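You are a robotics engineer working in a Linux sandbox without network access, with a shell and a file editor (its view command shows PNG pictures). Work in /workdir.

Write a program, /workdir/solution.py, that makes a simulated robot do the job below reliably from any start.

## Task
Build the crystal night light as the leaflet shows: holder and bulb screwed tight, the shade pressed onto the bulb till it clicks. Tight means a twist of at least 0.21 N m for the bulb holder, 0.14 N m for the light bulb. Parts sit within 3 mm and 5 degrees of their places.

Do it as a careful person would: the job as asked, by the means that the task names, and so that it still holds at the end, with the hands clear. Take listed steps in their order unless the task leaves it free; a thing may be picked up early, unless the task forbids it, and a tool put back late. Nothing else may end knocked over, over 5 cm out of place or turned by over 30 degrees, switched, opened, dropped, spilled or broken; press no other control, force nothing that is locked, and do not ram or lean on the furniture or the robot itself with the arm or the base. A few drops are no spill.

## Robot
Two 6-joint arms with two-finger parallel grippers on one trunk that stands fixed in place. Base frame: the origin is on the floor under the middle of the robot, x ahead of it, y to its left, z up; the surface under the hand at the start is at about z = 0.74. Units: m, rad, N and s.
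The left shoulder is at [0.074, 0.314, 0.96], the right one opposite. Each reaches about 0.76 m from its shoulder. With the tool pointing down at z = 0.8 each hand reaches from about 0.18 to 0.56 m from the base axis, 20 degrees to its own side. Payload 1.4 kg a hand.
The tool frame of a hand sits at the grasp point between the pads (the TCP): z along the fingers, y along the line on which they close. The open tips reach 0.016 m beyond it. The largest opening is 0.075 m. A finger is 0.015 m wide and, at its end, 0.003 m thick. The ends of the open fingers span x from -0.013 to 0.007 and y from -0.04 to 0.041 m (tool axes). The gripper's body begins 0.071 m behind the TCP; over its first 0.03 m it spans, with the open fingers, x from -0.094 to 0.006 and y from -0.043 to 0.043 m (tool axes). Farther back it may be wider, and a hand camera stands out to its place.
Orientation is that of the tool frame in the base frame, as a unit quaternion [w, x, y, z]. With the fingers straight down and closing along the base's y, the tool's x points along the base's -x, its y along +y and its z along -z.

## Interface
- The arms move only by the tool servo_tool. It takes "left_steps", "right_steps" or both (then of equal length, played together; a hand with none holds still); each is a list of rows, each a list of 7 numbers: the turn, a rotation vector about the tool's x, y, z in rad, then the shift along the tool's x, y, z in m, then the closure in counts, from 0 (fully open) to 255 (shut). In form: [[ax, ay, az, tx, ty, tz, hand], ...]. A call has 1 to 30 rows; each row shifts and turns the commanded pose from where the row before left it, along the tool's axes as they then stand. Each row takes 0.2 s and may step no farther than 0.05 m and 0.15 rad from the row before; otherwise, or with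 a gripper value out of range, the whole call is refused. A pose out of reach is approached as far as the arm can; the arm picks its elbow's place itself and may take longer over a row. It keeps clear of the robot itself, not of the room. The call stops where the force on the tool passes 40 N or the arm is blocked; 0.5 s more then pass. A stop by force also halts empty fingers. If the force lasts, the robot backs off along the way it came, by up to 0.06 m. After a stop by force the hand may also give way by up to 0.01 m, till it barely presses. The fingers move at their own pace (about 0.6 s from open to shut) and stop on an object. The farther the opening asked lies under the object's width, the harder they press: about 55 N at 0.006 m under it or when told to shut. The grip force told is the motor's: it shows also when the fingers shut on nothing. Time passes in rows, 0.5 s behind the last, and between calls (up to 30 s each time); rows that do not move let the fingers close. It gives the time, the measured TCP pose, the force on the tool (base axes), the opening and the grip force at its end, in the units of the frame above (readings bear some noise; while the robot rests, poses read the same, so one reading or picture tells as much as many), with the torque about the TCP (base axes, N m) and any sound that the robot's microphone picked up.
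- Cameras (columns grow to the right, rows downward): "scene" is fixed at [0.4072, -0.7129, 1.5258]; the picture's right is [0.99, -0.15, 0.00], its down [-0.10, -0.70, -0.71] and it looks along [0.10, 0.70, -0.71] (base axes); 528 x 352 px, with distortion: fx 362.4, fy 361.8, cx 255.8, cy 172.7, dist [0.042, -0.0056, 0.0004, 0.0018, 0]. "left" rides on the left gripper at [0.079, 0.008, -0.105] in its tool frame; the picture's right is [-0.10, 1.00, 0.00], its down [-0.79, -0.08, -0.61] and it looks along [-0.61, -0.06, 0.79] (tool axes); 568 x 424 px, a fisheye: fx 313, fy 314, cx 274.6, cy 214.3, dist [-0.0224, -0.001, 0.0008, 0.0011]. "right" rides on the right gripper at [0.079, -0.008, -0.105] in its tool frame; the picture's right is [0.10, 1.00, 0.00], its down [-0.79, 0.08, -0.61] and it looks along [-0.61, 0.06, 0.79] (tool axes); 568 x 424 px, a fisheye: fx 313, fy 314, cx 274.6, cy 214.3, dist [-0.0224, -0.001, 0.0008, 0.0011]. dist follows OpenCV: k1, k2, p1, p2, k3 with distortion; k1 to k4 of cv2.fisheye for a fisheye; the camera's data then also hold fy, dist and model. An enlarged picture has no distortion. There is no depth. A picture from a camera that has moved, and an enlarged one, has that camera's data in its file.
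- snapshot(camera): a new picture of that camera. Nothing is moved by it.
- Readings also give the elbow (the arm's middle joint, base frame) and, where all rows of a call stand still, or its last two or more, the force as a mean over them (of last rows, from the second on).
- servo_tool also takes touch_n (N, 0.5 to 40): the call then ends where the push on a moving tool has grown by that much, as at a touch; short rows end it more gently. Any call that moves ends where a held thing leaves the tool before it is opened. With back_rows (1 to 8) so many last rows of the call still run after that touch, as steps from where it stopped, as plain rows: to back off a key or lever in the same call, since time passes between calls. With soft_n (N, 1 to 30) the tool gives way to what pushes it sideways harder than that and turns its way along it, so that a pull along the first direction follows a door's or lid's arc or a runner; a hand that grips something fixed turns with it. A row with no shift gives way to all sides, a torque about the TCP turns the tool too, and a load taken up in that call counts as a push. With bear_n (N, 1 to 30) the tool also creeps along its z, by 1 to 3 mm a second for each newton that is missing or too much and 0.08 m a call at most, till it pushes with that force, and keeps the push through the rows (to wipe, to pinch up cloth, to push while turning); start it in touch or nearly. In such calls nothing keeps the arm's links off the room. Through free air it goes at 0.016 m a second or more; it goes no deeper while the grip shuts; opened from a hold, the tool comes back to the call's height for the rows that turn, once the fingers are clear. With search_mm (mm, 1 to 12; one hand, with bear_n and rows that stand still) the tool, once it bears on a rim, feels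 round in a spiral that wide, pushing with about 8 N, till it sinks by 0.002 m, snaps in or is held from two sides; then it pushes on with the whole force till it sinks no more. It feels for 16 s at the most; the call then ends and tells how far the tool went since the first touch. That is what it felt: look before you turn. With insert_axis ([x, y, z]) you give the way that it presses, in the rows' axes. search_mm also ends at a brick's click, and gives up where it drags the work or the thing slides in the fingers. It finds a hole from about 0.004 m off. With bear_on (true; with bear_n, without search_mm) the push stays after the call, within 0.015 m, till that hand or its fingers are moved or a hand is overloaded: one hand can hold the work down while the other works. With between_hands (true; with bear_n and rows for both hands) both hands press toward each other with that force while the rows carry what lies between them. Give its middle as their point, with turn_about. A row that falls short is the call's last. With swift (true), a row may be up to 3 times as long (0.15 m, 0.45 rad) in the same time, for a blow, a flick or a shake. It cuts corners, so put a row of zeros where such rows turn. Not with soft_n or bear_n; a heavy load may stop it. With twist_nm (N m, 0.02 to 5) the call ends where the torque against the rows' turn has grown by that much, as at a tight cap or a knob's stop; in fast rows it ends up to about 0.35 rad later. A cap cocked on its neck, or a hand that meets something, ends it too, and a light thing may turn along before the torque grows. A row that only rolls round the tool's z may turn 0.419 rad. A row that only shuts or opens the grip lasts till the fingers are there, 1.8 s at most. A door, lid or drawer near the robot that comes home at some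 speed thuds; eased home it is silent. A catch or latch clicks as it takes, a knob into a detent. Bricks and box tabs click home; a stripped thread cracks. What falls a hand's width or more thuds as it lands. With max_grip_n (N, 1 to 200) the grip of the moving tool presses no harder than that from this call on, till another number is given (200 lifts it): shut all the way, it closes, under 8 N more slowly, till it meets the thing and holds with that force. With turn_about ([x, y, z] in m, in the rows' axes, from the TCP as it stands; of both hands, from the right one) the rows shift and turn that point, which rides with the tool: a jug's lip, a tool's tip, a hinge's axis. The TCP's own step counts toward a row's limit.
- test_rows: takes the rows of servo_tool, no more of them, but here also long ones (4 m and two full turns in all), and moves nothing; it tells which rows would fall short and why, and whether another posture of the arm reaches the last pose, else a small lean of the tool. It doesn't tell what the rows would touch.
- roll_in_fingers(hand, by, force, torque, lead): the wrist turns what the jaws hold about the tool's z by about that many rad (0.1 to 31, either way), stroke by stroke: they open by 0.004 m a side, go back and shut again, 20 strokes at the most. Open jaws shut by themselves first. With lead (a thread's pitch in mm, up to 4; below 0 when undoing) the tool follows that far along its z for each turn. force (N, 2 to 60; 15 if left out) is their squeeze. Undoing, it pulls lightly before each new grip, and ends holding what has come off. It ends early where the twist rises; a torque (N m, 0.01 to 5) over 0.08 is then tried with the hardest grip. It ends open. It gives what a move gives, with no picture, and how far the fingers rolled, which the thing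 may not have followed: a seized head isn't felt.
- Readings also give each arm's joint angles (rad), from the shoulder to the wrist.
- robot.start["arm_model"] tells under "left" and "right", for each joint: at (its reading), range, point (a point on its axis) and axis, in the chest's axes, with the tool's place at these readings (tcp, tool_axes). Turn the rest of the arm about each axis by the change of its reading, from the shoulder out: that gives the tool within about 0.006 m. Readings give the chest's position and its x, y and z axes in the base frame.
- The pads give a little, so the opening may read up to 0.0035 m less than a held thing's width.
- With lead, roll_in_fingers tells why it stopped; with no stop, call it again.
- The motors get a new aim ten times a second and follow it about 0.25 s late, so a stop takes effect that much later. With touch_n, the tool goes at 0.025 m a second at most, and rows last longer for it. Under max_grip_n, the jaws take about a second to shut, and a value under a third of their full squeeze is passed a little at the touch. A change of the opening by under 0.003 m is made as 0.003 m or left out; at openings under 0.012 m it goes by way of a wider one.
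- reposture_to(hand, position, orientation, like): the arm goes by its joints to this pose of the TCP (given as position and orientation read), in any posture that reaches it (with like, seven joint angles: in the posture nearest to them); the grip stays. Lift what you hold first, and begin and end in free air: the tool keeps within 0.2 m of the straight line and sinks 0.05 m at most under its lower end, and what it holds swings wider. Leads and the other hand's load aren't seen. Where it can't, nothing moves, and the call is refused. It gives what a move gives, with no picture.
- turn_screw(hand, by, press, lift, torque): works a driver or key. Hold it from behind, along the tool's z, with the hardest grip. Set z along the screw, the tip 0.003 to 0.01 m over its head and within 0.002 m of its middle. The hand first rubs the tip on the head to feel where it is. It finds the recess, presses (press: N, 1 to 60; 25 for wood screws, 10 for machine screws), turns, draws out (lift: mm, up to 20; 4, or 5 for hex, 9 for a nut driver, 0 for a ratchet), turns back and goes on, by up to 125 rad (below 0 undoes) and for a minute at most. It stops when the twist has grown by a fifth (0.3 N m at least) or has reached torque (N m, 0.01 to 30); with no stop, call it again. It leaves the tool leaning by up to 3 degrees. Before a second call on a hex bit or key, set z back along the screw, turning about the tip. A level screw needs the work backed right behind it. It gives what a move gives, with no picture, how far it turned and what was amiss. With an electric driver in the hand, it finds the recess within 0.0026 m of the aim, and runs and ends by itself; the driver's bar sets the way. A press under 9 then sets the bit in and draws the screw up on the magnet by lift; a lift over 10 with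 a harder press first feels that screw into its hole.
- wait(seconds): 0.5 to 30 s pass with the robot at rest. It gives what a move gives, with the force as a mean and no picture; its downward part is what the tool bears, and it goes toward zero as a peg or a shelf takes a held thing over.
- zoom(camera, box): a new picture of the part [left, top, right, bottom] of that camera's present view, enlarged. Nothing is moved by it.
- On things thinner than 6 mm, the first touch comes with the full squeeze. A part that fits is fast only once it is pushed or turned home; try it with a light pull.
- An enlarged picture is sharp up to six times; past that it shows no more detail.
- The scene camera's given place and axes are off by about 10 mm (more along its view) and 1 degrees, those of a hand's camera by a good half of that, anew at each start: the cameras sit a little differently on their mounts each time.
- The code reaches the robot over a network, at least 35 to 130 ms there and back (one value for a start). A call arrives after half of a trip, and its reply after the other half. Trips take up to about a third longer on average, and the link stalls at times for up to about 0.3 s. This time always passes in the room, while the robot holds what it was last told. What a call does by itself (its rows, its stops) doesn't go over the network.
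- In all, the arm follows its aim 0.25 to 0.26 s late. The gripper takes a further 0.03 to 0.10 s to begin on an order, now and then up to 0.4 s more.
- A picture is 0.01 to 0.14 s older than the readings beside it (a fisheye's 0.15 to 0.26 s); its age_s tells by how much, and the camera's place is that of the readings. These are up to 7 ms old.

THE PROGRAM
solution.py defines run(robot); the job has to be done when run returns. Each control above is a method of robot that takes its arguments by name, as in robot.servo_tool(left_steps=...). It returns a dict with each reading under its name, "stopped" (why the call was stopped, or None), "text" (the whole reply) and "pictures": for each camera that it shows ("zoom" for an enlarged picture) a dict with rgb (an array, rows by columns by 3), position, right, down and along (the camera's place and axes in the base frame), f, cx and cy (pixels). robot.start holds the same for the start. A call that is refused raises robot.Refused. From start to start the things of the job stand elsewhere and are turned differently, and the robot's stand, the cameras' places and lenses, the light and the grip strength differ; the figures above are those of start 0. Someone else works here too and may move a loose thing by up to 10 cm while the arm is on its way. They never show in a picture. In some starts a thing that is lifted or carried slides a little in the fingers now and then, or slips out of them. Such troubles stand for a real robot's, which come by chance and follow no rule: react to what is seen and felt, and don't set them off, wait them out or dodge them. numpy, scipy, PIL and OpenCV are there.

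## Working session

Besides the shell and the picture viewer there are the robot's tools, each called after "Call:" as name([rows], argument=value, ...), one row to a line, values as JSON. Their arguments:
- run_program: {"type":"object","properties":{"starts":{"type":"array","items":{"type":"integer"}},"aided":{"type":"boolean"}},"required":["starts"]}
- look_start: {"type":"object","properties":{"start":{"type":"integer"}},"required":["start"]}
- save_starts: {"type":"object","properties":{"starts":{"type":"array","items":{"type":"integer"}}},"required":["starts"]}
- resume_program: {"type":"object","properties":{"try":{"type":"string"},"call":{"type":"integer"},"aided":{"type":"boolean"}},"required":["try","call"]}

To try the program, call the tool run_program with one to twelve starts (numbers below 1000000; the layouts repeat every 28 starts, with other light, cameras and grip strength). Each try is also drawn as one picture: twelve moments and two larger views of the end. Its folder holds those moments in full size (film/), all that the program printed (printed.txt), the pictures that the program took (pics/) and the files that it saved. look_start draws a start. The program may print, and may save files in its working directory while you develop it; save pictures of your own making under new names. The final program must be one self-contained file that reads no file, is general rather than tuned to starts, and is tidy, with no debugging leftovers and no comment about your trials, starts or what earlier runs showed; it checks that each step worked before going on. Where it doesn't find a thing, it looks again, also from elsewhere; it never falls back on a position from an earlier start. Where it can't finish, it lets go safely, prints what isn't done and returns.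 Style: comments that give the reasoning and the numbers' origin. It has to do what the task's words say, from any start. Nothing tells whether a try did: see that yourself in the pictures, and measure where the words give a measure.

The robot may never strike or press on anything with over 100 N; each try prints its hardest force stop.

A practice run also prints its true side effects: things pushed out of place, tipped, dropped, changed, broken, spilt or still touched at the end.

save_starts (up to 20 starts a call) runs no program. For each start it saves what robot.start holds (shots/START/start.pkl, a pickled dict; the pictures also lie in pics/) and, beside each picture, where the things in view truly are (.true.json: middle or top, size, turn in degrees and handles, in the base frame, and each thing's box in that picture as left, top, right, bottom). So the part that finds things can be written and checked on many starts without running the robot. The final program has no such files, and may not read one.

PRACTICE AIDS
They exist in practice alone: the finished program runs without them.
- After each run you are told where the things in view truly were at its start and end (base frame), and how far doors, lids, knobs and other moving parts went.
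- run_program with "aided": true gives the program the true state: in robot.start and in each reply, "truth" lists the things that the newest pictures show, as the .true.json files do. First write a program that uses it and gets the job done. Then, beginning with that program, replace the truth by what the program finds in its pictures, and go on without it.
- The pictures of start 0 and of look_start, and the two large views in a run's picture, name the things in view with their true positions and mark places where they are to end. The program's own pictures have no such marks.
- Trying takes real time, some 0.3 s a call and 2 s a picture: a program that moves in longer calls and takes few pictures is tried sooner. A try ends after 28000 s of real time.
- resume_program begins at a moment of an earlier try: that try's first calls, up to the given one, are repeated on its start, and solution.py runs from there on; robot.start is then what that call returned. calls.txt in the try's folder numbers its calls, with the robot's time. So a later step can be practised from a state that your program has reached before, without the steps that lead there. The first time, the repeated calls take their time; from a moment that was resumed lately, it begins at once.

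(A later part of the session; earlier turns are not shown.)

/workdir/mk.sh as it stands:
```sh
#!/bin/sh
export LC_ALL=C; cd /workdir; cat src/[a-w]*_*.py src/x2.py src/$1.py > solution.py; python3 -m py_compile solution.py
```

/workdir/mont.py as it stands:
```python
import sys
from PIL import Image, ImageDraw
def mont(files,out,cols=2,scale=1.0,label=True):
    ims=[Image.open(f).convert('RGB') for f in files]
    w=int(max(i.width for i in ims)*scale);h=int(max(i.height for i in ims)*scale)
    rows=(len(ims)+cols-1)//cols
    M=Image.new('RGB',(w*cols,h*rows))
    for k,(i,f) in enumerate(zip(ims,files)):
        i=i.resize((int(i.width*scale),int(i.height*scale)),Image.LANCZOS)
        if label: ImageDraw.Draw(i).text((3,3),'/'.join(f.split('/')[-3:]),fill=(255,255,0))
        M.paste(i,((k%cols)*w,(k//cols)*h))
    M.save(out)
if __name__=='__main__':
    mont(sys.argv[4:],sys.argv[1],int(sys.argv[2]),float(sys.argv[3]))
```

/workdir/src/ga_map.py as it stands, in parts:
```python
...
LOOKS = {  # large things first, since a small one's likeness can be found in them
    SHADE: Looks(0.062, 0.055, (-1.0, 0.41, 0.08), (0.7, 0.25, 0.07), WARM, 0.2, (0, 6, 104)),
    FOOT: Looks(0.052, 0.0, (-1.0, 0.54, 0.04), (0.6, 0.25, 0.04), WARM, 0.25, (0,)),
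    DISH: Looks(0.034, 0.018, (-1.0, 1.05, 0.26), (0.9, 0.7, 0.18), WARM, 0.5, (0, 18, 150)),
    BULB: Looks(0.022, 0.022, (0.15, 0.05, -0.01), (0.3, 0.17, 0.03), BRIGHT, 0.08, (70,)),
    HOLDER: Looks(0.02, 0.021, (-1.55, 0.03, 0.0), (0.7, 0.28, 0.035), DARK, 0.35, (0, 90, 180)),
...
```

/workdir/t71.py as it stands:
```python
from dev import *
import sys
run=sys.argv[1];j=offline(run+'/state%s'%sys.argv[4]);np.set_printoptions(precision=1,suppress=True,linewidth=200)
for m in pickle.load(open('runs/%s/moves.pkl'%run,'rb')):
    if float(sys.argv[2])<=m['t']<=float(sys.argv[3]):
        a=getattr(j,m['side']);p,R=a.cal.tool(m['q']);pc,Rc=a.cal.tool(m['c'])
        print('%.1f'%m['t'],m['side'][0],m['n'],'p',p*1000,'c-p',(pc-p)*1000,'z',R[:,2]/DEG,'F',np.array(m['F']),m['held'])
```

```bash
cd /workdir && python3 -c "
from dev import *
print({s.name:(round(s.size,3),round(s.reach,3)) for s in LOOKS})"; ./mk.sh e26
```

```text
{'small lampshade': (np.float64(0.077), np.float64(0.077)), 'night light foot': (0.055, np.float64(0.196)), 'drip dish': (np.float64(0.034), np.float64(0.034)), 'light bulb': (np.float64(0.035), np.float64(0.035)), 'bulb holder': (np.float64(0.024), np.float64(0.024)), 'bronze collar': (np.float64(0.018), np.float64(0.018)), 'candle sleeve': (np.float64(0.022), np.float64(0.022)), 'brass bead': (np.float64(0.013), np.float64(0.013)), 'large crystal ball': (np.float64(0.023), np.float64(0.023)), 'small crystal ball': (np.float64(0.019), np.float64(0.019))}
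```

Call:
run_program(starts=[22,25,78,81,48,49,51,52,54,55,106,109], aided=true)

```text
start 22: the program ran to its end; ended at 1260 s after 872 calls; force stops 0; side effects: none; picture: runs/056_start22/film.png
truly, at the start (base frame, m): night light foot middle [0.415, -0.006, 0.838], turned 122.0 degrees; bronze collar middle [0.476, 0.468, 0.752], turned -121.0 degrees; large crystal ball middle [0.309, 0.244, 0.769], turned 5.0 degrees; brass bead middle [0.401, 0.225, 0.751], turned -33.0 degrees; small crystal ball middle [0.318, 0.362, 0.764], turned 90.0 degrees; drip dish middle [0.218, 0.266, 0.759], turned 176.0 degrees; candle sleeve middle [0.391, 0.436, 0.767], turned -173.0 degrees; bulb holder middle [0.223, -0.346, 0.759], turned 155.0 degrees; light bulb middle [0.214, -0.307, 0.758], turned 63.0 degrees; small lampshade middle [0.441, -0.321, 0.795], turned -79.0 degrees; crystal ball board middle [0.342, 0.351, 0.749], turned -90.0 degrees; lampshade board middle [0.37, -0.239, 0.751], turned -91.0 degrees; folded blue t-shirt middle [0.365, -0.66, 0.771], turned -89.0 degrees; folded blue t-shirt middle [0.375, -0.655, 0.75], turned -91.0 degrees; night light leaflet middle [0.661, 0.142, 0.873], turned -71.0 degrees
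truly, at the end (base frame, m): night light foot middle [0.392, -0.038, 0.838], turned 116.0 degrees; bronze collar middle [0.393, -0.039, 0.77], turned 154.0 degrees; large crystal ball middle [0.393, -0.039, 0.797], turned 23.0 degrees; drip dish middle [0.393, -0.039, 0.874], turned 155.0 degrees; candle sleeve middle [0.393, -0.039, 0.904], turned 143.0 degrees; bulb holder middle [0.392, -0.038, 0.942], turned 157.0 degrees; light bulb middle [0.392, -0.038, 0.98], turned 5.0 degrees; small lampshade middle [0.392, -0.038, 1.006], turned 11.0 degrees; crystal ball board middle [0.343, 0.351, 0.749], turned -90.0 degrees; folded blue t-shirt middle [0.365, -0.66, 0.771], turned -89.0 degrees; folded blue t-shirt middle [0.375, -0.655, 0.75], turned -91.0 degrees; lampshade board middle [0.371, -0.234, 0.751], turned -91.0 degrees

start 25: the program ran to its end; ended at 1114 s after 724 calls; force stops 0; side effects: none; picture: runs/056_start25/film.png
truly, at the start (base frame, m): night light foot middle [0.473, 0.017, 0.838], turned 55.0 degrees; bronze collar middle [0.639, 0.315, 0.753], turned -104.0 degrees; large crystal ball middle [0.511, 0.344, 0.769], turned -164.0 degrees; brass bead middle [0.522, 0.274, 0.754], turned 14.0 degrees; small crystal ball middle [0.388, 0.25, 0.764], turned -112.0 degrees; drip dish middle [0.645, 0.409, 0.754], turned 107.0 degrees; candle sleeve middle [0.543, 0.174, 0.767], turned 93.0 degrees; bulb holder middle [0.437, -0.288, 0.763], turned 56.0 degrees; light bulb middle [0.381, -0.416, 0.761], turned 176.0 degrees; small lampshade middle [0.582, -0.194, 0.793], turned 35.0 degrees; lampshade board middle [0.486, -0.293, 0.751], turned -91.0 degrees; crystal ball board middle [0.508, 0.271,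 0.749], turned -85.0 degrees
truly, at the end (base frame, m): night light foot middle [0.391, -0.031, 0.838], turned 59.0 degrees; bronze collar middle [0.392, -0.031, 0.77], turned 177.0 degrees; large crystal ball middle [0.391, -0.031, 0.797], turned 147.0 degrees; brass bead middle [0.391, -0.031, 0.824], turned -3.0 degrees; small crystal ball middle [0.391, -0.031, 0.846], turned -153.0 degrees; drip dish middle [0.392, -0.031, 0.874], turned 22.0 degrees; candle sleeve middle [0.391, -0.031, 0.904], turned 63.0 degrees; bulb holder middle [0.391, -0.031, 0.942], turned -158.0 degrees; light bulb middle [0.391, -0.031, 0.98], turned 134.0 degrees; small lampshade middle [0.391, -0.031, 1.006], turned 76.0 degrees; lampshade board middle [0.486, -0.293, 0.751], turned -91.0 degrees; crystal ball board middle [0.508, 0.271, 0.749], turned -85.0 degrees; folded blue t-shirt middle [0.515, -0.709, 0.771], turned -89.0 degrees; folded blue t-shirt middle [0.525, -0.705, 0.75], turned -91.0 degrees

start 78: the program ran to its end; ended at 998 s after 723 calls; force stops 0; side effects: none; picture: runs/056_start78/film.png
truly, at the start (base frame, m): night light foot middle [0.415, -0.006, 0.838], turned 122.0 degrees; bronze collar middle [0.476, 0.468, 0.752], turned -121.0 degrees; large crystal ball middle [0.309, 0.244, 0.769], turned 5.0 degrees; brass bead middle [0.401, 0.225, 0.751], turned -33.0 degrees; small crystal ball middle [0.318, 0.362, 0.764], turned 90.0 degrees; drip dish middle [0.218, 0.266, 0.759], turned 176.0 degrees; candle sleeve middle [0.391, 0.436, 0.767], turned -173.0 degrees; bulb holder middle [0.223, -0.346, 0.759], turned 155.0 degrees; light bulb middle [0.214, -0.307, 0.758], turned 63.0 degrees; small lampshade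 middle [0.441, -0.321, 0.795], turned -79.0 degrees; crystal ball board middle [0.342, 0.351, 0.749], turned -90.0 degrees; lampshade board middle [0.37, -0.239, 0.751], turned -91.0 degrees; folded blue t-shirt middle [0.365, -0.66, 0.771], turned -89.0 degrees; folded blue t-shirt middle [0.375, -0.655, 0.75], turned -91.0 degrees; night light leaflet middle [0.661, 0.142, 0.873], turned -71.0 degrees
truly, at the end (base frame, m): night light foot middle [0.379, -0.03, 0.838], turned 120.0 degrees; bronze collar middle [0.379, -0.03, 0.77], turned 162.0 degrees; large crystal ball middle [0.379, -0.03, 0.797], turned -95.0 degrees; drip dish middle [0.379, -0.029, 0.874], turned 169.0 degrees; candle sleeve middle [0.379, -0.029, 0.904], turned 144.0 degrees; bulb holder middle [0.379, -0.03, 0.942], turned -121.0 degrees; light bulb middle [0.215, -0.306, 0.758], turned 63.0 degrees; small lampshade middle [0.441, -0.321, 0.795], turned -79.0 degrees; crystal ball board middle [0.343, 0.351, 0.749], turned -90.0 degrees; folded blue t-shirt middle [0.365, -0.66, 0.771], turned -89.0 degrees; folded blue t-shirt middle [0.375, -0.655, 0.75], turned -91.0 degrees; lampshade board middle [0.37, -0.239, 0.751], turned -91.0 degrees
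Stopped, because the light bulb is not where it was. Not done: screw the light bulb tight; press the shade on.

start 81: the program ran to its end; ended at 197 s after 155 calls; force stops 0; side effects: lamp cup is still touched; picture: runs/056_start81/film.png
truly, at the start (base frame, m): night light foot middle [0.473, 0.016, 0.838], turned 55.0 degrees; bronze collar middle [0.639, 0.315, 0.753], turned -104.0 degrees; large crystal ball middle [0.511, 0.344, 0.769], turned -164.0 degrees; brass bead middle [0.522, 0.274, 0.754], turned 14.0 degrees; small crystal ball middle [0.388, 0.249, 0.764], turned -112.0 degrees; drip dish middle [0.646, 0.409, 0.754], turned 107.0 degrees; candle sleeve middle [0.543, 0.174, 0.767], turned 93.0 degrees; bulb holder middle [0.437, -0.288, 0.763], turned 56.0 degrees; light bulb middle [0.381, -0.416, 0.761], turned 176.0 degrees; small lampshade middle [0.582, -0.194, 0.793], turned 35.0 degrees; lampshade board middle [0.486, -0.293, 0.751], turned -91.0 degrees; crystal ball board middle [0.508, 0.27, 0.749], turned -85.0 degrees
truly, at the end (base frame, m): night light foot middle [0.388, -0.032, 0.838], turned 60.0 degrees; bronze collar middle [0.278, 0.453, 0.978], turned -69.0 degrees; large crystal ball middle [0.511, 0.344, 0.769], turned -164.0 degrees; brass bead middle [0.522, 0.274, 0.754], turned 14.0 degrees; small crystal ball middle [0.388, 0.249, 0.764], turned -112.0 degrees; drip dish middle [0.646, 0.409, 0.754], turned 107.0 degrees; candle sleeve middle [0.543, 0.174, 0.767], turned 93.0 degrees; bulb holder middle [0.437, -0.288, 0.763], turned 56.0 degrees; light bulb middle [0.381, -0.416, 0.761], turned 176.0 degrees; small lampshade middle [0.582, -0.194, 0.793], turned 35.0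 degrees; lampshade board middle [0.486, -0.293, 0.751], turned -91.0 degrees; crystal ball board middle [0.508, 0.27, 0.749], turned -85.0 degrees; folded blue t-shirt middle [0.515, -0.71, 0.771], turned -89.0 degrees; folded blue t-shirt middle [0.525, -0.706, 0.75], turned -91.0 degrees
Stopped, because there is no way to take the bronze collar. Not done: put the bronze collar on the rod; put the large crystal ball on the rod; put the brass bead on the rod; put the small crystal ball on the rod; put the drip dish on the rod; put the candle sleeve on the rod; screw the bulb holder tight; screw the light bulb tight; press the shade on.

start 48: the program ran to its end; ended at 1006 s after 701 calls; force stops 0; side effects: none; picture: runs/056_start48/film.png
truly, at the start (base frame, m): night light foot middle [0.63, 0.0, 0.838], turned -114.0 degrees; bronze collar middle [0.446, 0.378, 0.753], turned -157.0 degrees; large crystal ball middle [0.526, 0.369, 0.769], turned 14.0 degrees; brass bead middle [0.567, 0.123, 0.751], turned -160.0 degrees; small crystal ball middle [0.458, 0.173, 0.764], turned -45.0 degrees; drip dish middle [0.37, 0.253, 0.755], turned 15.0 degrees; candle sleeve middle [0.536, 0.221, 0.767], turned 42.0 degrees; bulb holder middle [0.387, -0.237, 0.763], turned 49.0 degrees; light bulb middle [0.581, -0.297, 0.764], turned -55.0 degrees; small lampshade middle [0.393, -0.437, 0.793], turned -8.0 degrees; crystal ball board middle [0.515, 0.252, 0.749], turned -93.0 degrees; lampshade board middle [0.505, -0.333, 0.751], turned -97.0 degrees
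truly, at the end (base frame, m): night light foot middle [0.405, -0.062, 0.838], turned -116.0 degrees; bronze collar middle [0.405, -0.062, 0.77], turned 84.0 degrees; large crystal ball middle [0.405, -0.062, 0.797], turned -35.0 degrees; brass bead middle [0.405, -0.062, 0.824], turned -114.0 degrees; small crystal ball middle [0.405, -0.063, 0.846], turned -73.0 degrees; drip dish middle [0.405, -0.063, 0.874], turned -68.0 degrees; candle sleeve middle [0.404, -0.062, 0.904], turned 2.0 degrees; bulb holder middle [0.405, -0.062, 0.942], turned -179.0 degrees; light bulb middle [0.405, -0.062, 0.98], turned 157.0 degrees; small lampshade middle [0.405, -0.062, 1.006], turned 96.0 degrees; lampshade board middle [0.506, -0.333, 0.751], turned -98.0 degrees; crystal ball board middle [0.515, 0.252, 0.749], turned -93.0 degrees; folded blue t-shirt middle [0.515, -0.76, 0.771], turned -89.0 degrees

start 49: the program ran to its end; ended at 1045 s after 723 calls; force stops 0; side effects: none; picture: runs/056_start49/film.png
truly, at the start (base frame, m): night light foot middle [0.453, -0.082, 0.838], turned 48.0 degrees; bronze collar middle [0.435, 0.141, 0.754], turned 24.0 degrees; large crystal ball middle [0.675, 0.303, 0.761], turned 70.0 degrees; brass bead middle [0.26, 0.375, 0.746], turned -48.0 degrees; small crystal ball middle [0.546, 0.182, 0.757], turned -179.0 degrees; drip dish middle [0.266, 0.221, 0.758], turned -131.0 degrees; candle sleeve middle [0.418, 0.296, 0.767], turned 139.0 degrees; bulb holder middle [0.364, -0.282, 0.763], turned -7.0 degrees; light bulb middle [0.273, -0.218, 0.764], turned -177.0 degrees; small lampshade middle [0.477, -0.307, 0.795], turned -1.0 degrees; lampshade board middle [0.37, -0.31, 0.751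], turned -94.0 degrees; crystal ball board middle [0.4, 0.24, 0.749], turned -90.0 degrees; folded blue t-shirt middle [0.415, -0.76, 0.771], turned -89.0 degrees; folded blue t-shirt middle [0.425, -0.756, 0.75], turned -91.0 degrees
truly, at the end (base frame, m): night light foot middle [0.399, -0.054, 0.838], turned 55.0 degrees; bronze collar middle [0.4, -0.054, 0.77], turned -33.0 degrees; large crystal ball middle [0.399, -0.053, 0.797], turned 11.0 degrees; drip dish middle [0.4, -0.054, 0.874], turned 105.0 degrees; candle sleeve middle [0.4, -0.054, 0.904], turned 85.0 degrees; bulb holder middle [0.399, -0.054, 0.942], turned 20.0 degrees; light bulb middle [0.399, -0.054, 0.98], turned 144.0 degrees; small lampshade middle [0.399, -0.054, 1.006], turned 64.0 degrees; lampshade board middle [0.37, -0.31, 0.751], turned -94.0 degrees; crystal ball board middle [0.4, 0.24, 0.749], turned -90.0 degrees; folded blue t-shirt middle [0.415, -0.76, 0.771], turned -89.0 degrees; folded blue t-shirt middle [0.425, -0.756, 0.75], turned -91.0 degrees

start 51: the program ran to its end; ended at 1104 s after 780 calls; force stops 0; side effects: none; picture: runs/056_start51/film.png
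truly, at the start (base frame, m): night light foot middle [0.431, 0.064, 0.838], turned 23.0 degrees; bronze collar middle [0.455, 0.375, 0.753], turned 156.0 degrees; large crystal ball middle [0.156, 0.522, 0.763], turned 149.0 degrees; brass bead middle [0.387, 0.208, 0.754], turned -59.0 degrees; small crystal ball middle [0.463, 0.256, 0.764], turned -135.0 degrees; drip dish middle [0.206, 0.292, 0.759], turned 86.0 degrees; candle sleeve middle [0.425, 0.425, 0.767], turned 103.0 degrees; bulb holder middle [0.446, -0.102, 0.763], turned -67.0 degrees; light bulb middle [0.356, -0.317, 0.761], turned 177.0 degrees; small lampshade middle [0.299, -0.131, 0.795], turned 169.0 degrees; crystal ball board middle [0.331, 0.313, 0.749], turned -79.0 degrees; lampshade board middle [0.346, -0.194, 0.751], turned -83.0 degrees; night light leaflet middle [0.689, 0.155, 0.873], turned -73.0 degrees
truly, at the end (base frame, m): candle sleeve middle [0.324, 0.035, 0.904], turned 29.0 degrees; bulb holder middle [0.324, 0.035, 0.942], turned -177.0 degrees; small lampshade middle [0.324, 0.035, 1.006], turned -158.0 degrees; crystal ball board middle [0.331, 0.313, 0.749], turned -79.0 degrees; folded blue t-shirt middle [0.365, -0.66, 0.771], turned -89.0 degrees; folded blue t-shirt middle [0.375, -0.656, 0.75], turned -91.0 degrees; lampshade board middle [0.344, -0.194, 0.751], turned -84.0 degrees

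start 52: the program ran to its end; ended at 1042 s after 721 calls; force stops 0; side effects: none; picture: runs/056_start52/film.png
truly, at the start (base frame, m): night light foot middle [0.519, 0.029, 0.838], turned -114.0 degrees; bronze collar middle [0.256, 0.335, 0.746], turned 93.0 degrees; large crystal ball middle [0.539, 0.227, 0.769], turned 76.0 degrees; brass bead middle [0.421, 0.392, 0.754], turned -126.0 degrees; small crystal ball middle [0.536, 0.346, 0.764], turned -22.0 degrees; drip dish middle [0.368, 0.307, 0.759], turned -91.0 degrees; candle sleeve middle [0.545, 0.291, 0.767], turned 167.0 degrees; bulb holder middle [0.341, -0.295, 0.763], turned -84.0 degrees; light bulb middle [0.35, -0.211, 0.764], turned -72.0 degrees; small lampshade middle [0.519, -0.284, 0.795], turned 119.0 degrees; crystal ball board middle [0.418, 0.306, 0.749], turned -91.0 degrees; lampshade board middle [0.426, -0.318, 0.751], turned -86.0 degrees
truly, at the end (base frame, m): night light foot middle [0.401, -0.053, 0.838], turned -119.0 degrees; bronze collar middle [0.401, -0.052, 0.77], turned 101.0 degrees; large crystal ball middle [0.401, -0.053, 0.797], turned 23.0 degrees; brass bead middle [0.402, -0.053, 0.824], turned 167.0 degrees; small crystal ball middle [0.402, -0.053, 0.846], turned -27.0 degrees; drip dish middle [0.402, -0.053, 0.874], turned -136.0 degrees; candle sleeve middle [0.401, -0.053, 0.904], turned 132.0 degrees; bulb holder middle [0.401, -0.053, 0.942], turned -52.0 degrees; light bulb middle [0.401, -0.053, 0.98], turned 166.0 degrees; small lampshade middle [0.401, -0.053, 1.006], turned -156.0 degrees; crystal ball board middle [0.418, 0.306, 0.749], turned -91.0 degrees; lampshade board middle [0.426, -0.317, 0.751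], turned -86.0 degrees; folded blue t-shirt middle [0.415, -0.71, 0.771], turned -89.0 degrees; folded blue t-shirt middle [0.425, -0.705, 0.75], turned -91.0 degrees

start 54: the program ran to its end; ended at 1176 s after 822 calls; force stops 0; side effects: none; picture: runs/056_start54/film.png
truly, at the start (base frame, m): night light foot middle [0.562, -0.026, 0.838], turned 164.0 degrees; bronze collar middle [0.6, 0.307, 0.754], turned 176.0 degrees; large crystal ball middle [0.513, 0.268, 0.769], turned -143.0 degrees; brass bead middle [0.641, 0.412, 0.746], turned 70.0 degrees; small crystal ball middle [0.492, 0.161, 0.764], turned -163.0 degrees; drip dish middle [0.36, 0.253, 0.759], turned 53.0 degrees; candle sleeve middle [0.441, 0.273, 0.767], turned 67.0 degrees; bulb holder middle [0.43, -0.35, 0.763], turned 7.0 degrees; light bulb middle [0.446, -0.227, 0.764], turned -65.0 degrees; small lampshade middle [0.573, -0.269, 0.795], turned 15.0 degrees; lampshade board middle [0.482, -0.277, 0.751], turned -109.0 degrees; folded blue t-shirt middle [0.515, -0.709, 0.771], turned -89.0 degrees; crystal ball board middle [0.497, 0.219, 0.749], turned -70.0 degrees; folded blue t-shirt middle [0.525, -0.705, 0.75], turned -91.0 degrees
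truly, at the end (base frame, m): night light foot middle [0.397, -0.055, 0.838], turned 171.0 degrees; bronze collar middle [0.398, -0.055, 0.77], turned 139.0 degrees; large crystal ball middle [0.397, -0.054, 0.797], turned 144.0 degrees; brass bead middle [0.397, -0.055, 0.824], turned 1.0 degrees; small crystal ball middle [0.397, -0.055, 0.846], turned 165.0 degrees; drip dish middle [0.398, -0.055, 0.874], turned -27.0 degrees; candle sleeve middle [0.398, -0.055, 0.904], turned 17.0 degrees; bulb holder middle [0.397, -0.055, 0.942], turned -47.0 degrees; light bulb middle [0.397, -0.055, 0.98], turned 154.0 degrees; small lampshade middle [0.552, -0.08, 0.787], turned 120.0 degrees; lampshade board middle [0.482, -0.277, 0.751], turned -109.0 degrees; crystal ball board middle [0.497, 0.219, 0.749], turned -70.0 degrees; folded blue t-shirt middle [0.515, -0.709, 0.771], turned -89.0 degrees; folded blue t-shirt middle [0.525, -0.705, 0.75], turned -91.0 degrees
Stopped, because a pose is out of the right arm's reach. Not done: press the shade on.

start 55: the program ran to its end; ended at 1010 s after 690 calls; force stops 0; side effects: none; picture: runs/056_start55/film.png
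truly, at the start (base frame, m): night light foot middle [0.507, -0.059, 0.838], turned -149.0 degrees; bronze collar middle [0.469, 0.355, 0.754], turned 75.0 degrees; large crystal ball middle [0.581, 0.158, 0.769], turned 154.0 degrees; brass bead middle [0.398, 0.139, 0.754], turned 24.0 degrees; small crystal ball middle [0.441, 0.252, 0.764], turned -120.0 degrees; drip dish middle [0.361, 0.298, 0.759], turned -83.0 degrees; candle sleeve middle [0.537, 0.354, 0.767], turned -156.0 degrees; bulb holder middle [0.485, -0.37, 0.763], turned -80.0 degrees; light bulb middle [0.425, -0.382, 0.762], turned 166.0 degrees; small lampshade middle [0.542, -0.229, 0.795], turned -175.0 degrees; crystal ball board middle [0.463, 0.244, 0.749], turned -96.0 degrees; lampshade board middle [0.483, -0.277, 0.751], turned -89.0 degrees
truly, at the end (base frame, m): night light foot middle [0.405, -0.068, 0.838], turned -143.0 degrees; bronze collar middle [0.406, -0.069, 0.77], turned 26.0 degrees; large crystal ball middle [0.405, -0.069, 0.797], turned 117.0 degrees; brass bead middle [0.405, -0.069, 0.824], turned -3.0 degrees; small crystal ball middle [0.405, -0.068, 0.846], turned -155.0 degrees; drip dish middle [0.405, -0.069, 0.874], turned -80.0 degrees; candle sleeve middle [0.406, -0.069, 0.904], turned 128.0 degrees; bulb holder middle [0.405, -0.068, 0.942], turned -153.0 degrees; light bulb middle [0.405, -0.068, 0.98], turned 167.0 degrees; small lampshade middle [0.405, -0.068, 1.006], turned -111.0 degrees; lampshade board middle [0.483, -0.277, 0.751], turned -89.0 degrees; crystal ball board middle [0.462, 0.244, 0.749], turned -96.0 degrees; folded blue t-shirt middle [0.515, -0.759, 0.771], turned -89.0 degrees; folded blue t-shirt middle [0.525, -0.755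, 0.75], turned -91.0 degrees

start 106: the program ran to its end; ended at 1385 s after 928 calls; force stops 0; side effects: none; picture: runs/056_start106/film.png
truly, at the start (base frame, m): night light foot middle [0.415, -0.006, 0.838], turned 122.0 degrees; bronze collar middle [0.476, 0.468, 0.752], turned -121.0 degrees; large crystal ball middle [0.309, 0.244, 0.769], turned 5.0 degrees; brass bead middle [0.401, 0.225, 0.751], turned -33.0 degrees; small crystal ball middle [0.318, 0.362, 0.764], turned 90.0 degrees; drip dish middle [0.218, 0.266, 0.759], turned 176.0 degrees; candle sleeve middle [0.391, 0.436, 0.767], turned -173.0 degrees; bulb holder middle [0.223, -0.346, 0.759], turned 155.0 degrees; light bulb middle [0.214, -0.307, 0.758], turned 63.0 degrees; small lampshade middle [0.441, -0.321, 0.795], turned -79.0 degrees; lampshade board middle [0.37, -0.239, 0.751], turned -91.0 degrees; crystal ball board middle [0.343, 0.351, 0.749], turned -90.0 degrees; folded blue t-shirt middle [0.365, -0.66, 0.771], turned -89.0 degrees; folded blue t-shirt middle [0.375, -0.656, 0.75], turned -91.0 degrees; night light leaflet middle [0.661, 0.142, 0.873], turned -71.0 degrees
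truly, at the end (base frame, m): night light foot middle [0.379, -0.034, 0.838], turned 109.0 degrees; bronze collar middle [0.38, -0.034, 0.77], turned 146.0 degrees; large crystal ball middle [0.38, -0.034, 0.797], turned 14.0 degrees; candle sleeve middle [0.379, -0.034, 0.904], turned 84.0 degrees; bulb holder middle [0.379, -0.034, 0.942], turned 177.0 degrees; light bulb middle [0.379, -0.034, 0.98], turned -112.0 degrees; small lampshade middle [0.379, -0.034, 1.006], turned 8.0 degrees; crystal ball board middle [0.343, 0.351, 0.749], turned -90.0 degrees; folded blue t-shirt middle [0.365, -0.66, 0.771], turned -89.0 degrees; folded blue t-shirt middle [0.375, -0.656, 0.75], turned -91.0 degrees; lampshade board middle [0.37, -0.239, 0.751], turned -91.0 degrees

start 109: the program ran to its end; ended at 1028 s after 712 calls; force stops 1, the hardest at 40 N; side effects: none; picture: runs/056_start109/film.png
truly, at the start (base frame, m): night light foot middle [0.473, 0.017, 0.838], turned 55.0 degrees; bronze collar middle [0.639, 0.315, 0.753], turned -104.0 degrees; large crystal ball middle [0.511, 0.344, 0.769], turned -164.0 degrees; brass bead middle [0.522, 0.274, 0.754], turned 14.0 degrees; small crystal ball middle [0.388, 0.25, 0.764], turned -112.0 degrees; drip dish middle [0.645, 0.409, 0.754], turned 107.0 degrees; candle sleeve middle [0.543, 0.174, 0.767], turned 93.0 degrees; bulb holder middle [0.437, -0.288, 0.763], turned 56.0 degrees; light bulb middle [0.381, -0.416, 0.761], turned 176.0 degrees; small lampshade middle [0.582, -0.194, 0.793], turned 35.0 degrees; lampshade board middle [0.486, -0.293, 0.751], turned -91.0 degrees; folded blue t-shirt middle [0.515, -0.709, 0.771], turned -89.0 degrees; folded blue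 t-shirt middle [0.525, -0.705, 0.75], turned -91.0 degrees; crystal ball board middle [0.508, 0.271, 0.749], turned -85.0 degrees
truly, at the end (base frame, m): night light foot middle [0.388, -0.034, 0.838], turned 58.0 degrees; bronze collar middle [0.389, -0.035, 0.77], turned 177.0 degrees; large crystal ball middle [0.389, -0.035, 0.797], turned 147.0 degrees; brass bead middle [0.388, -0.035, 0.824], turned -32.0 degrees; small crystal ball middle [0.388, -0.035, 0.846], turned -152.0 degrees; drip dish middle [0.388, -0.035, 0.874], turned 35.0 degrees; candle sleeve middle [0.389, -0.035, 0.904], turned 64.0 degrees; bulb holder middle [0.388, -0.034, 0.942], turned -159.0 degrees; light bulb middle [0.388, -0.034, 0.98], turned 164.0 degrees; small lampshade middle [0.388, -0.034, 1.006], turned -26.0 degrees; lampshade board middle [0.486, -0.293, 0.751], turned -91.0 degrees; crystal ball board middle [0.508, 0.271, 0.749], turned -85.0 degrees; folded blue t-shirt middle [0.515, -0.709, 0.771], turned -89.0 degrees; folded blue t-shirt middle [0.525, -0.705, 0.75], turned -91.0 degrees
```

```bash
cd /workdir; echo "--- 81"; awk '/STEP 1/{f=1} f' runs/056_start81/log.txt | cut -c1-170 | head -64; echo "--- 78"; awk '/STEP 8/{f=1} f' runs/056_start78/log.txt | cut -c1-170 | head -36
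```

```text
--- 81
69 ##### STEP 1 call 73 cpu 34
69 === drag left [473.9  13.7 739.9] [380.  -30.  739.9] 0.07 64 14.37 0
84 #39 t foot 0.73/0.74 measure [-3.4  0.2  8.3] 0.9014
86 #40 rod 0.95/1.00 shaft [ 6.  -7.3 80. ]
90   rod gripped 0.0096
92   dragged [ 8.1  6.9 -0.1] [-6.5 -5.5  0. ]
92    TRUTH t foot [455   8 838] t0 y59;
94   dragged [3.  1.9 3.8] [-8.9 -7.1  0. ]
94    TRUTH t foot [419 -13 838] t0 y60;
96   dragged [ 1.5 -1.3  6.6] [-10.   -6.1   0. ]
96    TRUTH t foot [388 -32 838] t0 y60;
97   dragged [ 0.7 -2.1  6.3] [-10.6  -4.4   0. ]
97    TRUTH t foot [388 -32 838] t0 y60;
104 #41 t foot 0.80/0.77 measure [ 0.3  2.6 -1.7] 0.7182
104    TRUTH t foot [388 -32 838] t0 y60;
110 #43 collar 0.92/1.00 inspect [3.5 0.8 2.6] 24.98 0.5622
110   margin 0.2969 [0.92, 0.63] 24.98
110 === grasp bronze collar left  1.572 (45, np.int64(5)) 20.32
110    TRUTH collar [639 315 753] t25 y-104;
110 opening 0.032
118 #44 collar 0.94/1.00 measure [ 4.6  1.1 -2.1] 0.5528
119 #45 collar 0.90/1.00 measure [3.7 0.1 2.2] 0.4396
119 TROUBLE a pose is out of the left arm's reach
130 #47 collar 0.09/1.00 inspect [ -9.1 -15.7   6. ] 88.89 114
130 TROUBLE the bronze collar is not where it was
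130 LOCATE bronze collar
137 #50 collar 0.55/0.85 comb [709.4 270.3 769. ]
137 #51 collar 0.68/1.00 new [710.8 266.7 774. ] 84.54 17.01 0.5503 0.6
137    TRUTH collar [495 404 960] t25 y-88;
144 #53 collar 0.68/1.00 inspect [ 6.4 -1.6 14.4] 91.19 171.1
144   margin 0.1391 [0.68, 0.54] 91.19
144 TROUBLE there is no way to take the bronze collar
152 #55 collar 0.64/1.00 inspect [ 8.1 -4.3  8.4] 90.35 176.7
152   margin 0.1774 [0.64, 0.46] 90.35
152 TROUBLE there is no way to take the bronze collar
160 #57 collar 0.51/1.00 inspect [12.6  3.1  0.2] 90.06 178.3
160   margin 0.02398 [0.51, 0.54] 91.15
165 #58 collar 0.18/1.00 inspect [17.5 -4.8  6.8] 88.88 147.2
172 #59 collar 0.63/1.00 inspect [-10.   -1.3 -13.4] 90.59 0.6834
172   margin 0.2683 [0.63, 0.38] 90.59
172 TROUBLE there is no way to take the bronze collar
180 #61 collar 0.66/1.00 inspect [11.2  1.2 12.8] 90.32 177.7
180   margin 0.1253 [0.66, 0.53] 90.32
180 TROUBLE there is no way to take the bronze collar
190 #63 collar 0.63/1.00 inspect [ 8.  -3.6  5.6] 91.06 177.3
190   margin 0.1699 [0.63, 0.46] 91.06
190 TROUBLE there is no way to take the bronze collar
197 END ['t foot'] cpu 56
--- 78
836 ##### STEP 8 call 579 cpu 102
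847 #178 t bulb 0.81/1.00 inspect [ 2.4 -0.3 -0.8] 82.36 2.058
847   margin 0.6551 [0.81, 0.15] 82.36
847 === grasp light bulb right shift 2.205 (-85, np.int64(0)) 5.397
847    TRUTH t bulb [ 215 -306  758] t84 y63;
847 opening 0.014
851 #179 t bulb 0.48/1.00 measure [ 0.6  0.1 -1.7] 1.096
851 TROUBLE the light bulb is not where it was
857 LOCATE light bulb
860 #180 t bulb 0.80/1.00 new [ 213.8 -305.4  758.7] 82.68 0.09931 0.7508 0.56
860    TRUTH t bulb [ 215 -306  758] t84 y63;
866 #183 t bulb 0.79/1.00 inspect [ 1.3 -1.3 -0.9] 81.69 1.443
866   margin 0.6446 [0.79, 0.15] 81.69
866 === grasp light bulb right shift 2.874 (-95, np.int64(0)) 14.28
866    TRUTH t bulb [ 215 -306  758] t84 y63;
866 opening 0.02
870 #184 t bulb 0.70/1.00 measure [-2.2  1.   1.8] 1.605
871 #185 t bulb 0.69/1.00 measure [-0.5  0.3 -0.8] 0.4192
873 #186 t bulb 0.28/1.00 measure [ 1.9 -0.4  1.9] 2.899
873 TROUBLE the light bulb is not where it was
879 LOCATE light bulb
881 #187 t bulb 0.77/1.00 new [ 213.  -306.2  758.3] 79.76 0.4701 0.6328 0.56
881    TRUTH t bulb [ 215 -306  758] t84 y63;
888 #190 t bulb 0.79/1.00 inspect [ 1.7 -1.6 -0.6] 82.19 2.621
888   margin 0.6468 [0.79, 0.15] 82.19
888 === grasp light bulb right shift 2.361 (-105, np.int64(1)) 27.31
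888    TRUTH t bulb [ 215 -306  758] t84 y63;
888 opening 0.02
892 #191 t bulb 0.69/1.00 measure [-1.9  2.3  2.5] 0.7135
893 #192 t bulb 0.59/1.00 measure [ 1.   0.1 -0.3] 0.6033
896 #193 t bulb 0.17/0.91 measure [2.5 9.  3.6] 27.92
896 TROUBLE the light bulb is not where it was
902 LOCATE light bulb
904 #194 t bulb 0.77/1.00 new [ 213.6 -306.3  758.3] 80.99 0.1959 0.7341 0.56
904    TRUTH t bulb [ 215 -306  758] t84 y63;
910 #197 t bulb 0.80/1.00 inspect [ 2.5 -0.8 -0.9] 81.58 1.248
```

```bash
cd /workdir && grep -h "REL" runs/056_*/log.txt | awk '{k=$3; if($4!="True"&&$4!="False"){k=$3" "$4; r=$5}else r=$4; c[k" "r]++} END{for(k in c)print k,c[k]}' | sort; grep -c TROUBLE runs/056_*/log.txt | tr '\n' ' '; echo; grep -B12 -A8 "STOP.*force\|STOP.* N" runs/056_start109/log.txt | cut -c1-200 | head -40
```

```text
collar False 2
collar True 9
holder True 11
l ball False 1
l ball True 21
p dish False 7
p dish True 4
pshade False 9
s bead True 11
sleeve True 11
t bulb False 1
t bulb True 9
runs/056_start106/log.txt:6 runs/056_start109/log.txt:2 runs/056_start22/log.txt:3 runs/056_start25/log.txt:2 runs/056_start48/log.txt:0 runs/056_start49/log.txt:0 runs/056_start51/log.txt:2 runs/056_start52/log.txt:0 runs/056_start54/log.txt:7 runs/056_start55/log.txt:2 runs/056_start78/log.txt:7 runs/056_start81/log.txt:7 
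166 #55 collar 0.92/0.92 hold [ 0.   0.  -0.1] 0.07746 [ 0.1  0.2 11.9] 48.93 0.001748
166   thread -0.6875 0.6857
166 #56 rod 0.86/1.00 rod [-0.2  3.   4.7] [0.  0.9]
174   step 0.012 [ 0.9 -0.9 12.6]
174 #57 collar 0.89/0.93 hold [-0. -0. -0.] 0.04915 [ 0.   0.2 11.9] 48.93 0.05069
174   thread -0.5799 0.531
174 #58 rod 0.85/1.00 rod [-0.3  0.4  0. ] [-0.   1.1]
185   step 0.009 [-0.3  0.2  8.9]
187   down [-1.   0.5 -5.3]
187    TRUTH t foot [388 -29 838] t0 y61; collar [388 -29 925] t2 y-172;
187 #59 collar 0.85/0.92 hold [-0.1  0.   0.1] 0.9739 [-0.   0.2 11.9] 47.95 0.04434
193   pivot 7 [ -1.6   1.7 -12.9] 0.0332
  STOP stopped in row 13 (left hand): the force on the tool passed its limit at 40 N (the readings are from after the stop); the commanded pose is now the measured one
199 TROUBLE the left arm was stopped: stopped in row 13 (left hand): the force on the tool passed its limit at 40 N (the readings are from after the stop); the commanded pose is now the measured one
199 #60 collar 0.86/0.92 on lamp [-4.2  1.5 11.4] 0.018
199 #61 t foot 0.53/0.80 on lamp [ 2.7 -3.7  7.9] 0.025
200 #62 collar 0.90/0.91 on lamp [-3.8  1.6  9.1] 0.018
200 #63 t foot 0.73/0.83 on lamp [-3.5  0.4  6.9] 0.025
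200 #64 collar 0.91/0.91 on lamp [-0.1  0.9  2.7] 0.005
200 REL collar True [ 0.1 -0.4  0.5]
200 ##### STEP 2 call 168 cpu 49
```

```bash
cd /workdir && python3 t71.py 056_start81 112 137 1; echo; python3 t71.py 056_start109 184 200 1; R=runs/056_start81; Q=runs/056_start78; python3 mont.py v/a.png 4 0.56 $R/d044.jpg $R/d045.jpg $R/d047.jpg $R/d053.jpg $Q/d178.jpg $Q/d179.jpg $Q/d184.jpg $Q/d185.jpg $Q/d186.jpg $Q/d191.jpg $Q/d192.jpg $Q/d193.jpg; echo "--- 54"; awk '/STEP 9/{f=1} f' runs/056_start54/log.txt | cut -c1-170 | head -60
```

```text
117.6 l 23 p [637.1 310.4 810.4] c-p [-3.3  4.4 -8.7] z [ 19.2  -2.4 -53.9] F [-4.4 -0.5 -1.5] False
119.2 l 3 p [646.7 313.2 782.3] c-p [ 3.3  5.1 -7.1] z [ 20.2  -2.4 -53.5] F [-4.2  0.   0.6] False
126.1 l 28 p [459.1 200.1 988.5] c-p [-7.8  0.8  3.3] z [ 18.5  -3.4 -54.1] F [ 2.2 -0.6  1.1] False
129.8 l 11 p [636.4 302.3 840.5] c-p [ 6.9  3.9 -7. ] z [ 24.    0.5 -52. ] F [-3.9 -0.8 -0.9] False
134.1 l 10 p [459.9 198.4 987. ] c-p [-8.6  2.5  4.8] z [ 18.9  -3.  -54. ] F [ 2.  -0.6  0.9] False

184.6 l 2 p [377.8 -22.4 966.2] c-p [ 0.8 -4.8 20.9] z [ 30.5 -31.5 -36.8] F [ 0.8 -2.  -0.4] True
187.3 l 10 p [377.6 -22.6 941.6] c-p [ 0.4 -1.1 -0.7] z [ 29.2 -30.2 -39. ] F [0.3 0.6 1.1] True
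189.9 l 7 p [376.6 -21.8 895.2] c-p [ 0.3 -0.5 -2.9] z [ 29.1 -30.  -39.2] F [0.6 0.1 1. ] True
191.2 l 0 p [376.9 -22.1 895.2] c-p [ 0.1 -0.3 -2.8] z [ 29.2 -30.1 -39.1] F [ 0.1 -0.1  1.8] True
192.7 l 4 p [376.  -20.5 887.6] c-p [ 2.8 -1.9 19.8] z [ 32.  -32.6 -34.6] F [ 1.6 -1.1 -0.6] True
195.8 l 12 p [373.4 -17.8 790.2] c-p [0. 0. 0.] z [ 32.2 -32.7 -34.4] F [-1.7  2.7  3. ] True
197.2 l 0 p [372.8 -18.4 790.2] c-p [0.6 0.6 0. ] z [ 32.1 -32.7 -34.4] F [-0.2  0.8 -0.2] False
198.6 l 2 p [343.4  10.7 799.3] c-p [ 2.6 -3.4 11.1] z [ 31.9 -32.4 -34.8] F [ 0.3 -1.5 -0.8] False
--- 54
961 ##### STEP 9 call 641 cpu 104
969 #196 pshade 0.85/1.00 new [ 575.6 -269.4  798.5] 0.4957 6.938 0.9162 0.6
976 #198 pshade 0.69/0.76 inspect [3.1 0.1 1.9] 0.5458 1.012
976   margin 0.616 [0.69, 0.07] 0.5458
976 === grasp small lampshade right  1.418 (40, np.int64(2)) 40
976    TRUTH pshade [ 573 -269  795] t0 y15;
976 opening 0.032
984 #199 pshade 0.86/1.00 measure [-3.5 -1.5 -2. ] 0.6191
986 #200 pshade 0.82/0.86 measure [ 2.   0.1 -0. ] 0.3427
990 #201 pshade 0.83/0.87 measure [-1.8  1.5 -0.3] 0.3138
993 at grasp [0.9 0.4 0.3]
995 gripped 0.0139 28.7
996 #202 pshade 0.84/0.87 hold [ 0.5 -0.1  0.4] 0.28 [25.7 -0.1 40. ] 39.97 -0.06661
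1001 #203 candle 0.84/1.00 candle [-7.8 -2.2  4.8] [0. 3.]
1001 TROUBLE a pose is out of the right arm's reach
1009 #204 candle 0.86/1.00 candle [-0.8 -0.9  1.4] [-1.1  2.7]
1009 TROUBLE a pose is out of the right arm's reach
1009 SET ASIDE small lampshade
1015 #205 pshade 0.84/0.87 hold [-0.  -0.1 -0.2] 0.1148 [25.7 -0.2 39.8] 39.87 -0.005963
1029 #207 pshade 0.77/1.00 inspect [ 2.9  0.7 -0.3] 0.5015 0.5264
1029   margin 0.6675 [0.77, 0.1] 0.5015
1029 === grasp small lampshade right  1.364 (40, np.int64(2)) 40
1029    TRUTH pshade [ 513 -319  795] t0 y13;
1029 opening 0.032
1033 #208 pshade 0.81/0.72 measure [ 0.2 -0.3  2.5] 0.5533
1034 #209 pshade 0.81/0.80 measure [ 1.6 -0.4 -0.2] 0.4304
1036 #210 pshade 0.83/0.82 measure [-1.9 -0.4 -1. ] 0.398
1037 at grasp [-0.5 -1.1 -0.7]
1039 gripped 0.0139 27.1
  STOP stopped in row 5 (right hand): the held thing left the tool; the commanded pose is now the measured one
1041 TROUBLE the small lampshade is not where it was
1046 LOCATE small lampshade
1049 #211 pshade 0.82/0.95 new [ 503.  -319.   796.6] 0.08674 1.962 0.8818 0.56
1049    TRUTH pshade [ 502 -319  795] t0 y11;
1053 #214 pshade 0.80/1.00 inspect [-0.5  0.6 -1. ] 0.01591 0.09846
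1053   margin 0.6898 [0.8, 0.11] 0.01591
1053 === grasp small lampshade right  1.485 (40, np.int64(2)) 40
1053    TRUTH pshade [ 502 -319  795] t0 y11;
1053 opening 0.032
1056 #215 pshade 0.83/0.72 measure [ 0.5 -0.2  3.2] 0.7027
1058 #216 pshade 0.86/0.81 measure [ 1.1  0.  -0.4] 0.1993
1059 #217 pshade 0.85/0.84 measure [-1.  -0.3 -0.6] 0.1179
1060 at grasp [ 0.1 -0.3  0.9]
1062 gripped 0.0139 28.9
1064 #218 pshade 0.85/0.87 hold [ 0.9 -0.3 -0.5] 0.187 [26.5 -0.3 39.5] 39.11 0.1778
1069 #219 candle 0.85/0.93 candle [ 0.7  2.7 -2.4] [0.7 1. ]
1069 TROUBLE a pose is out of the right arm's reach
1069 SET ASIDE small lampshade
1076 #220 pshade 0.83/0.87 hold [0.1 0.1 0.2] 0.1799 [26.5 -0.3 39.7] 39.29 0.1344
1089 #222 pshade 0.80/1.00 inspect [ 3.7 -0.  -0. ] 0.08941 0.9256
1089   margin 0.7002 [0.8, 0.1] 0.08941
1089 === grasp small lampshade right  1.495 (40, np.int64(2)) 40
1089    TRUTH pshade [ 516 -320  795] t0 y40;
1089 opening 0.032
1092 #223 pshade 0.82/0.71 measure [ 1.  -0.1  0.6] 0.6604
1094 #224 pshade 0.85/0.80 measure [ 0.9 -0.4 -0.6] 0.253
1095 #225 pshade 0.84/0.83 measure [-1.1 -0.2 -0.1] 0.1353
1098 at grasp [0.5 0.1 0.2]
1100 gripped 0.0137 26.6
1102 #226 pshade 0.85/0.88 hold [ 0.3  0.  -0.3] 0.4405 [25.3  0.  39.1] 38.98 -0.4405
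```

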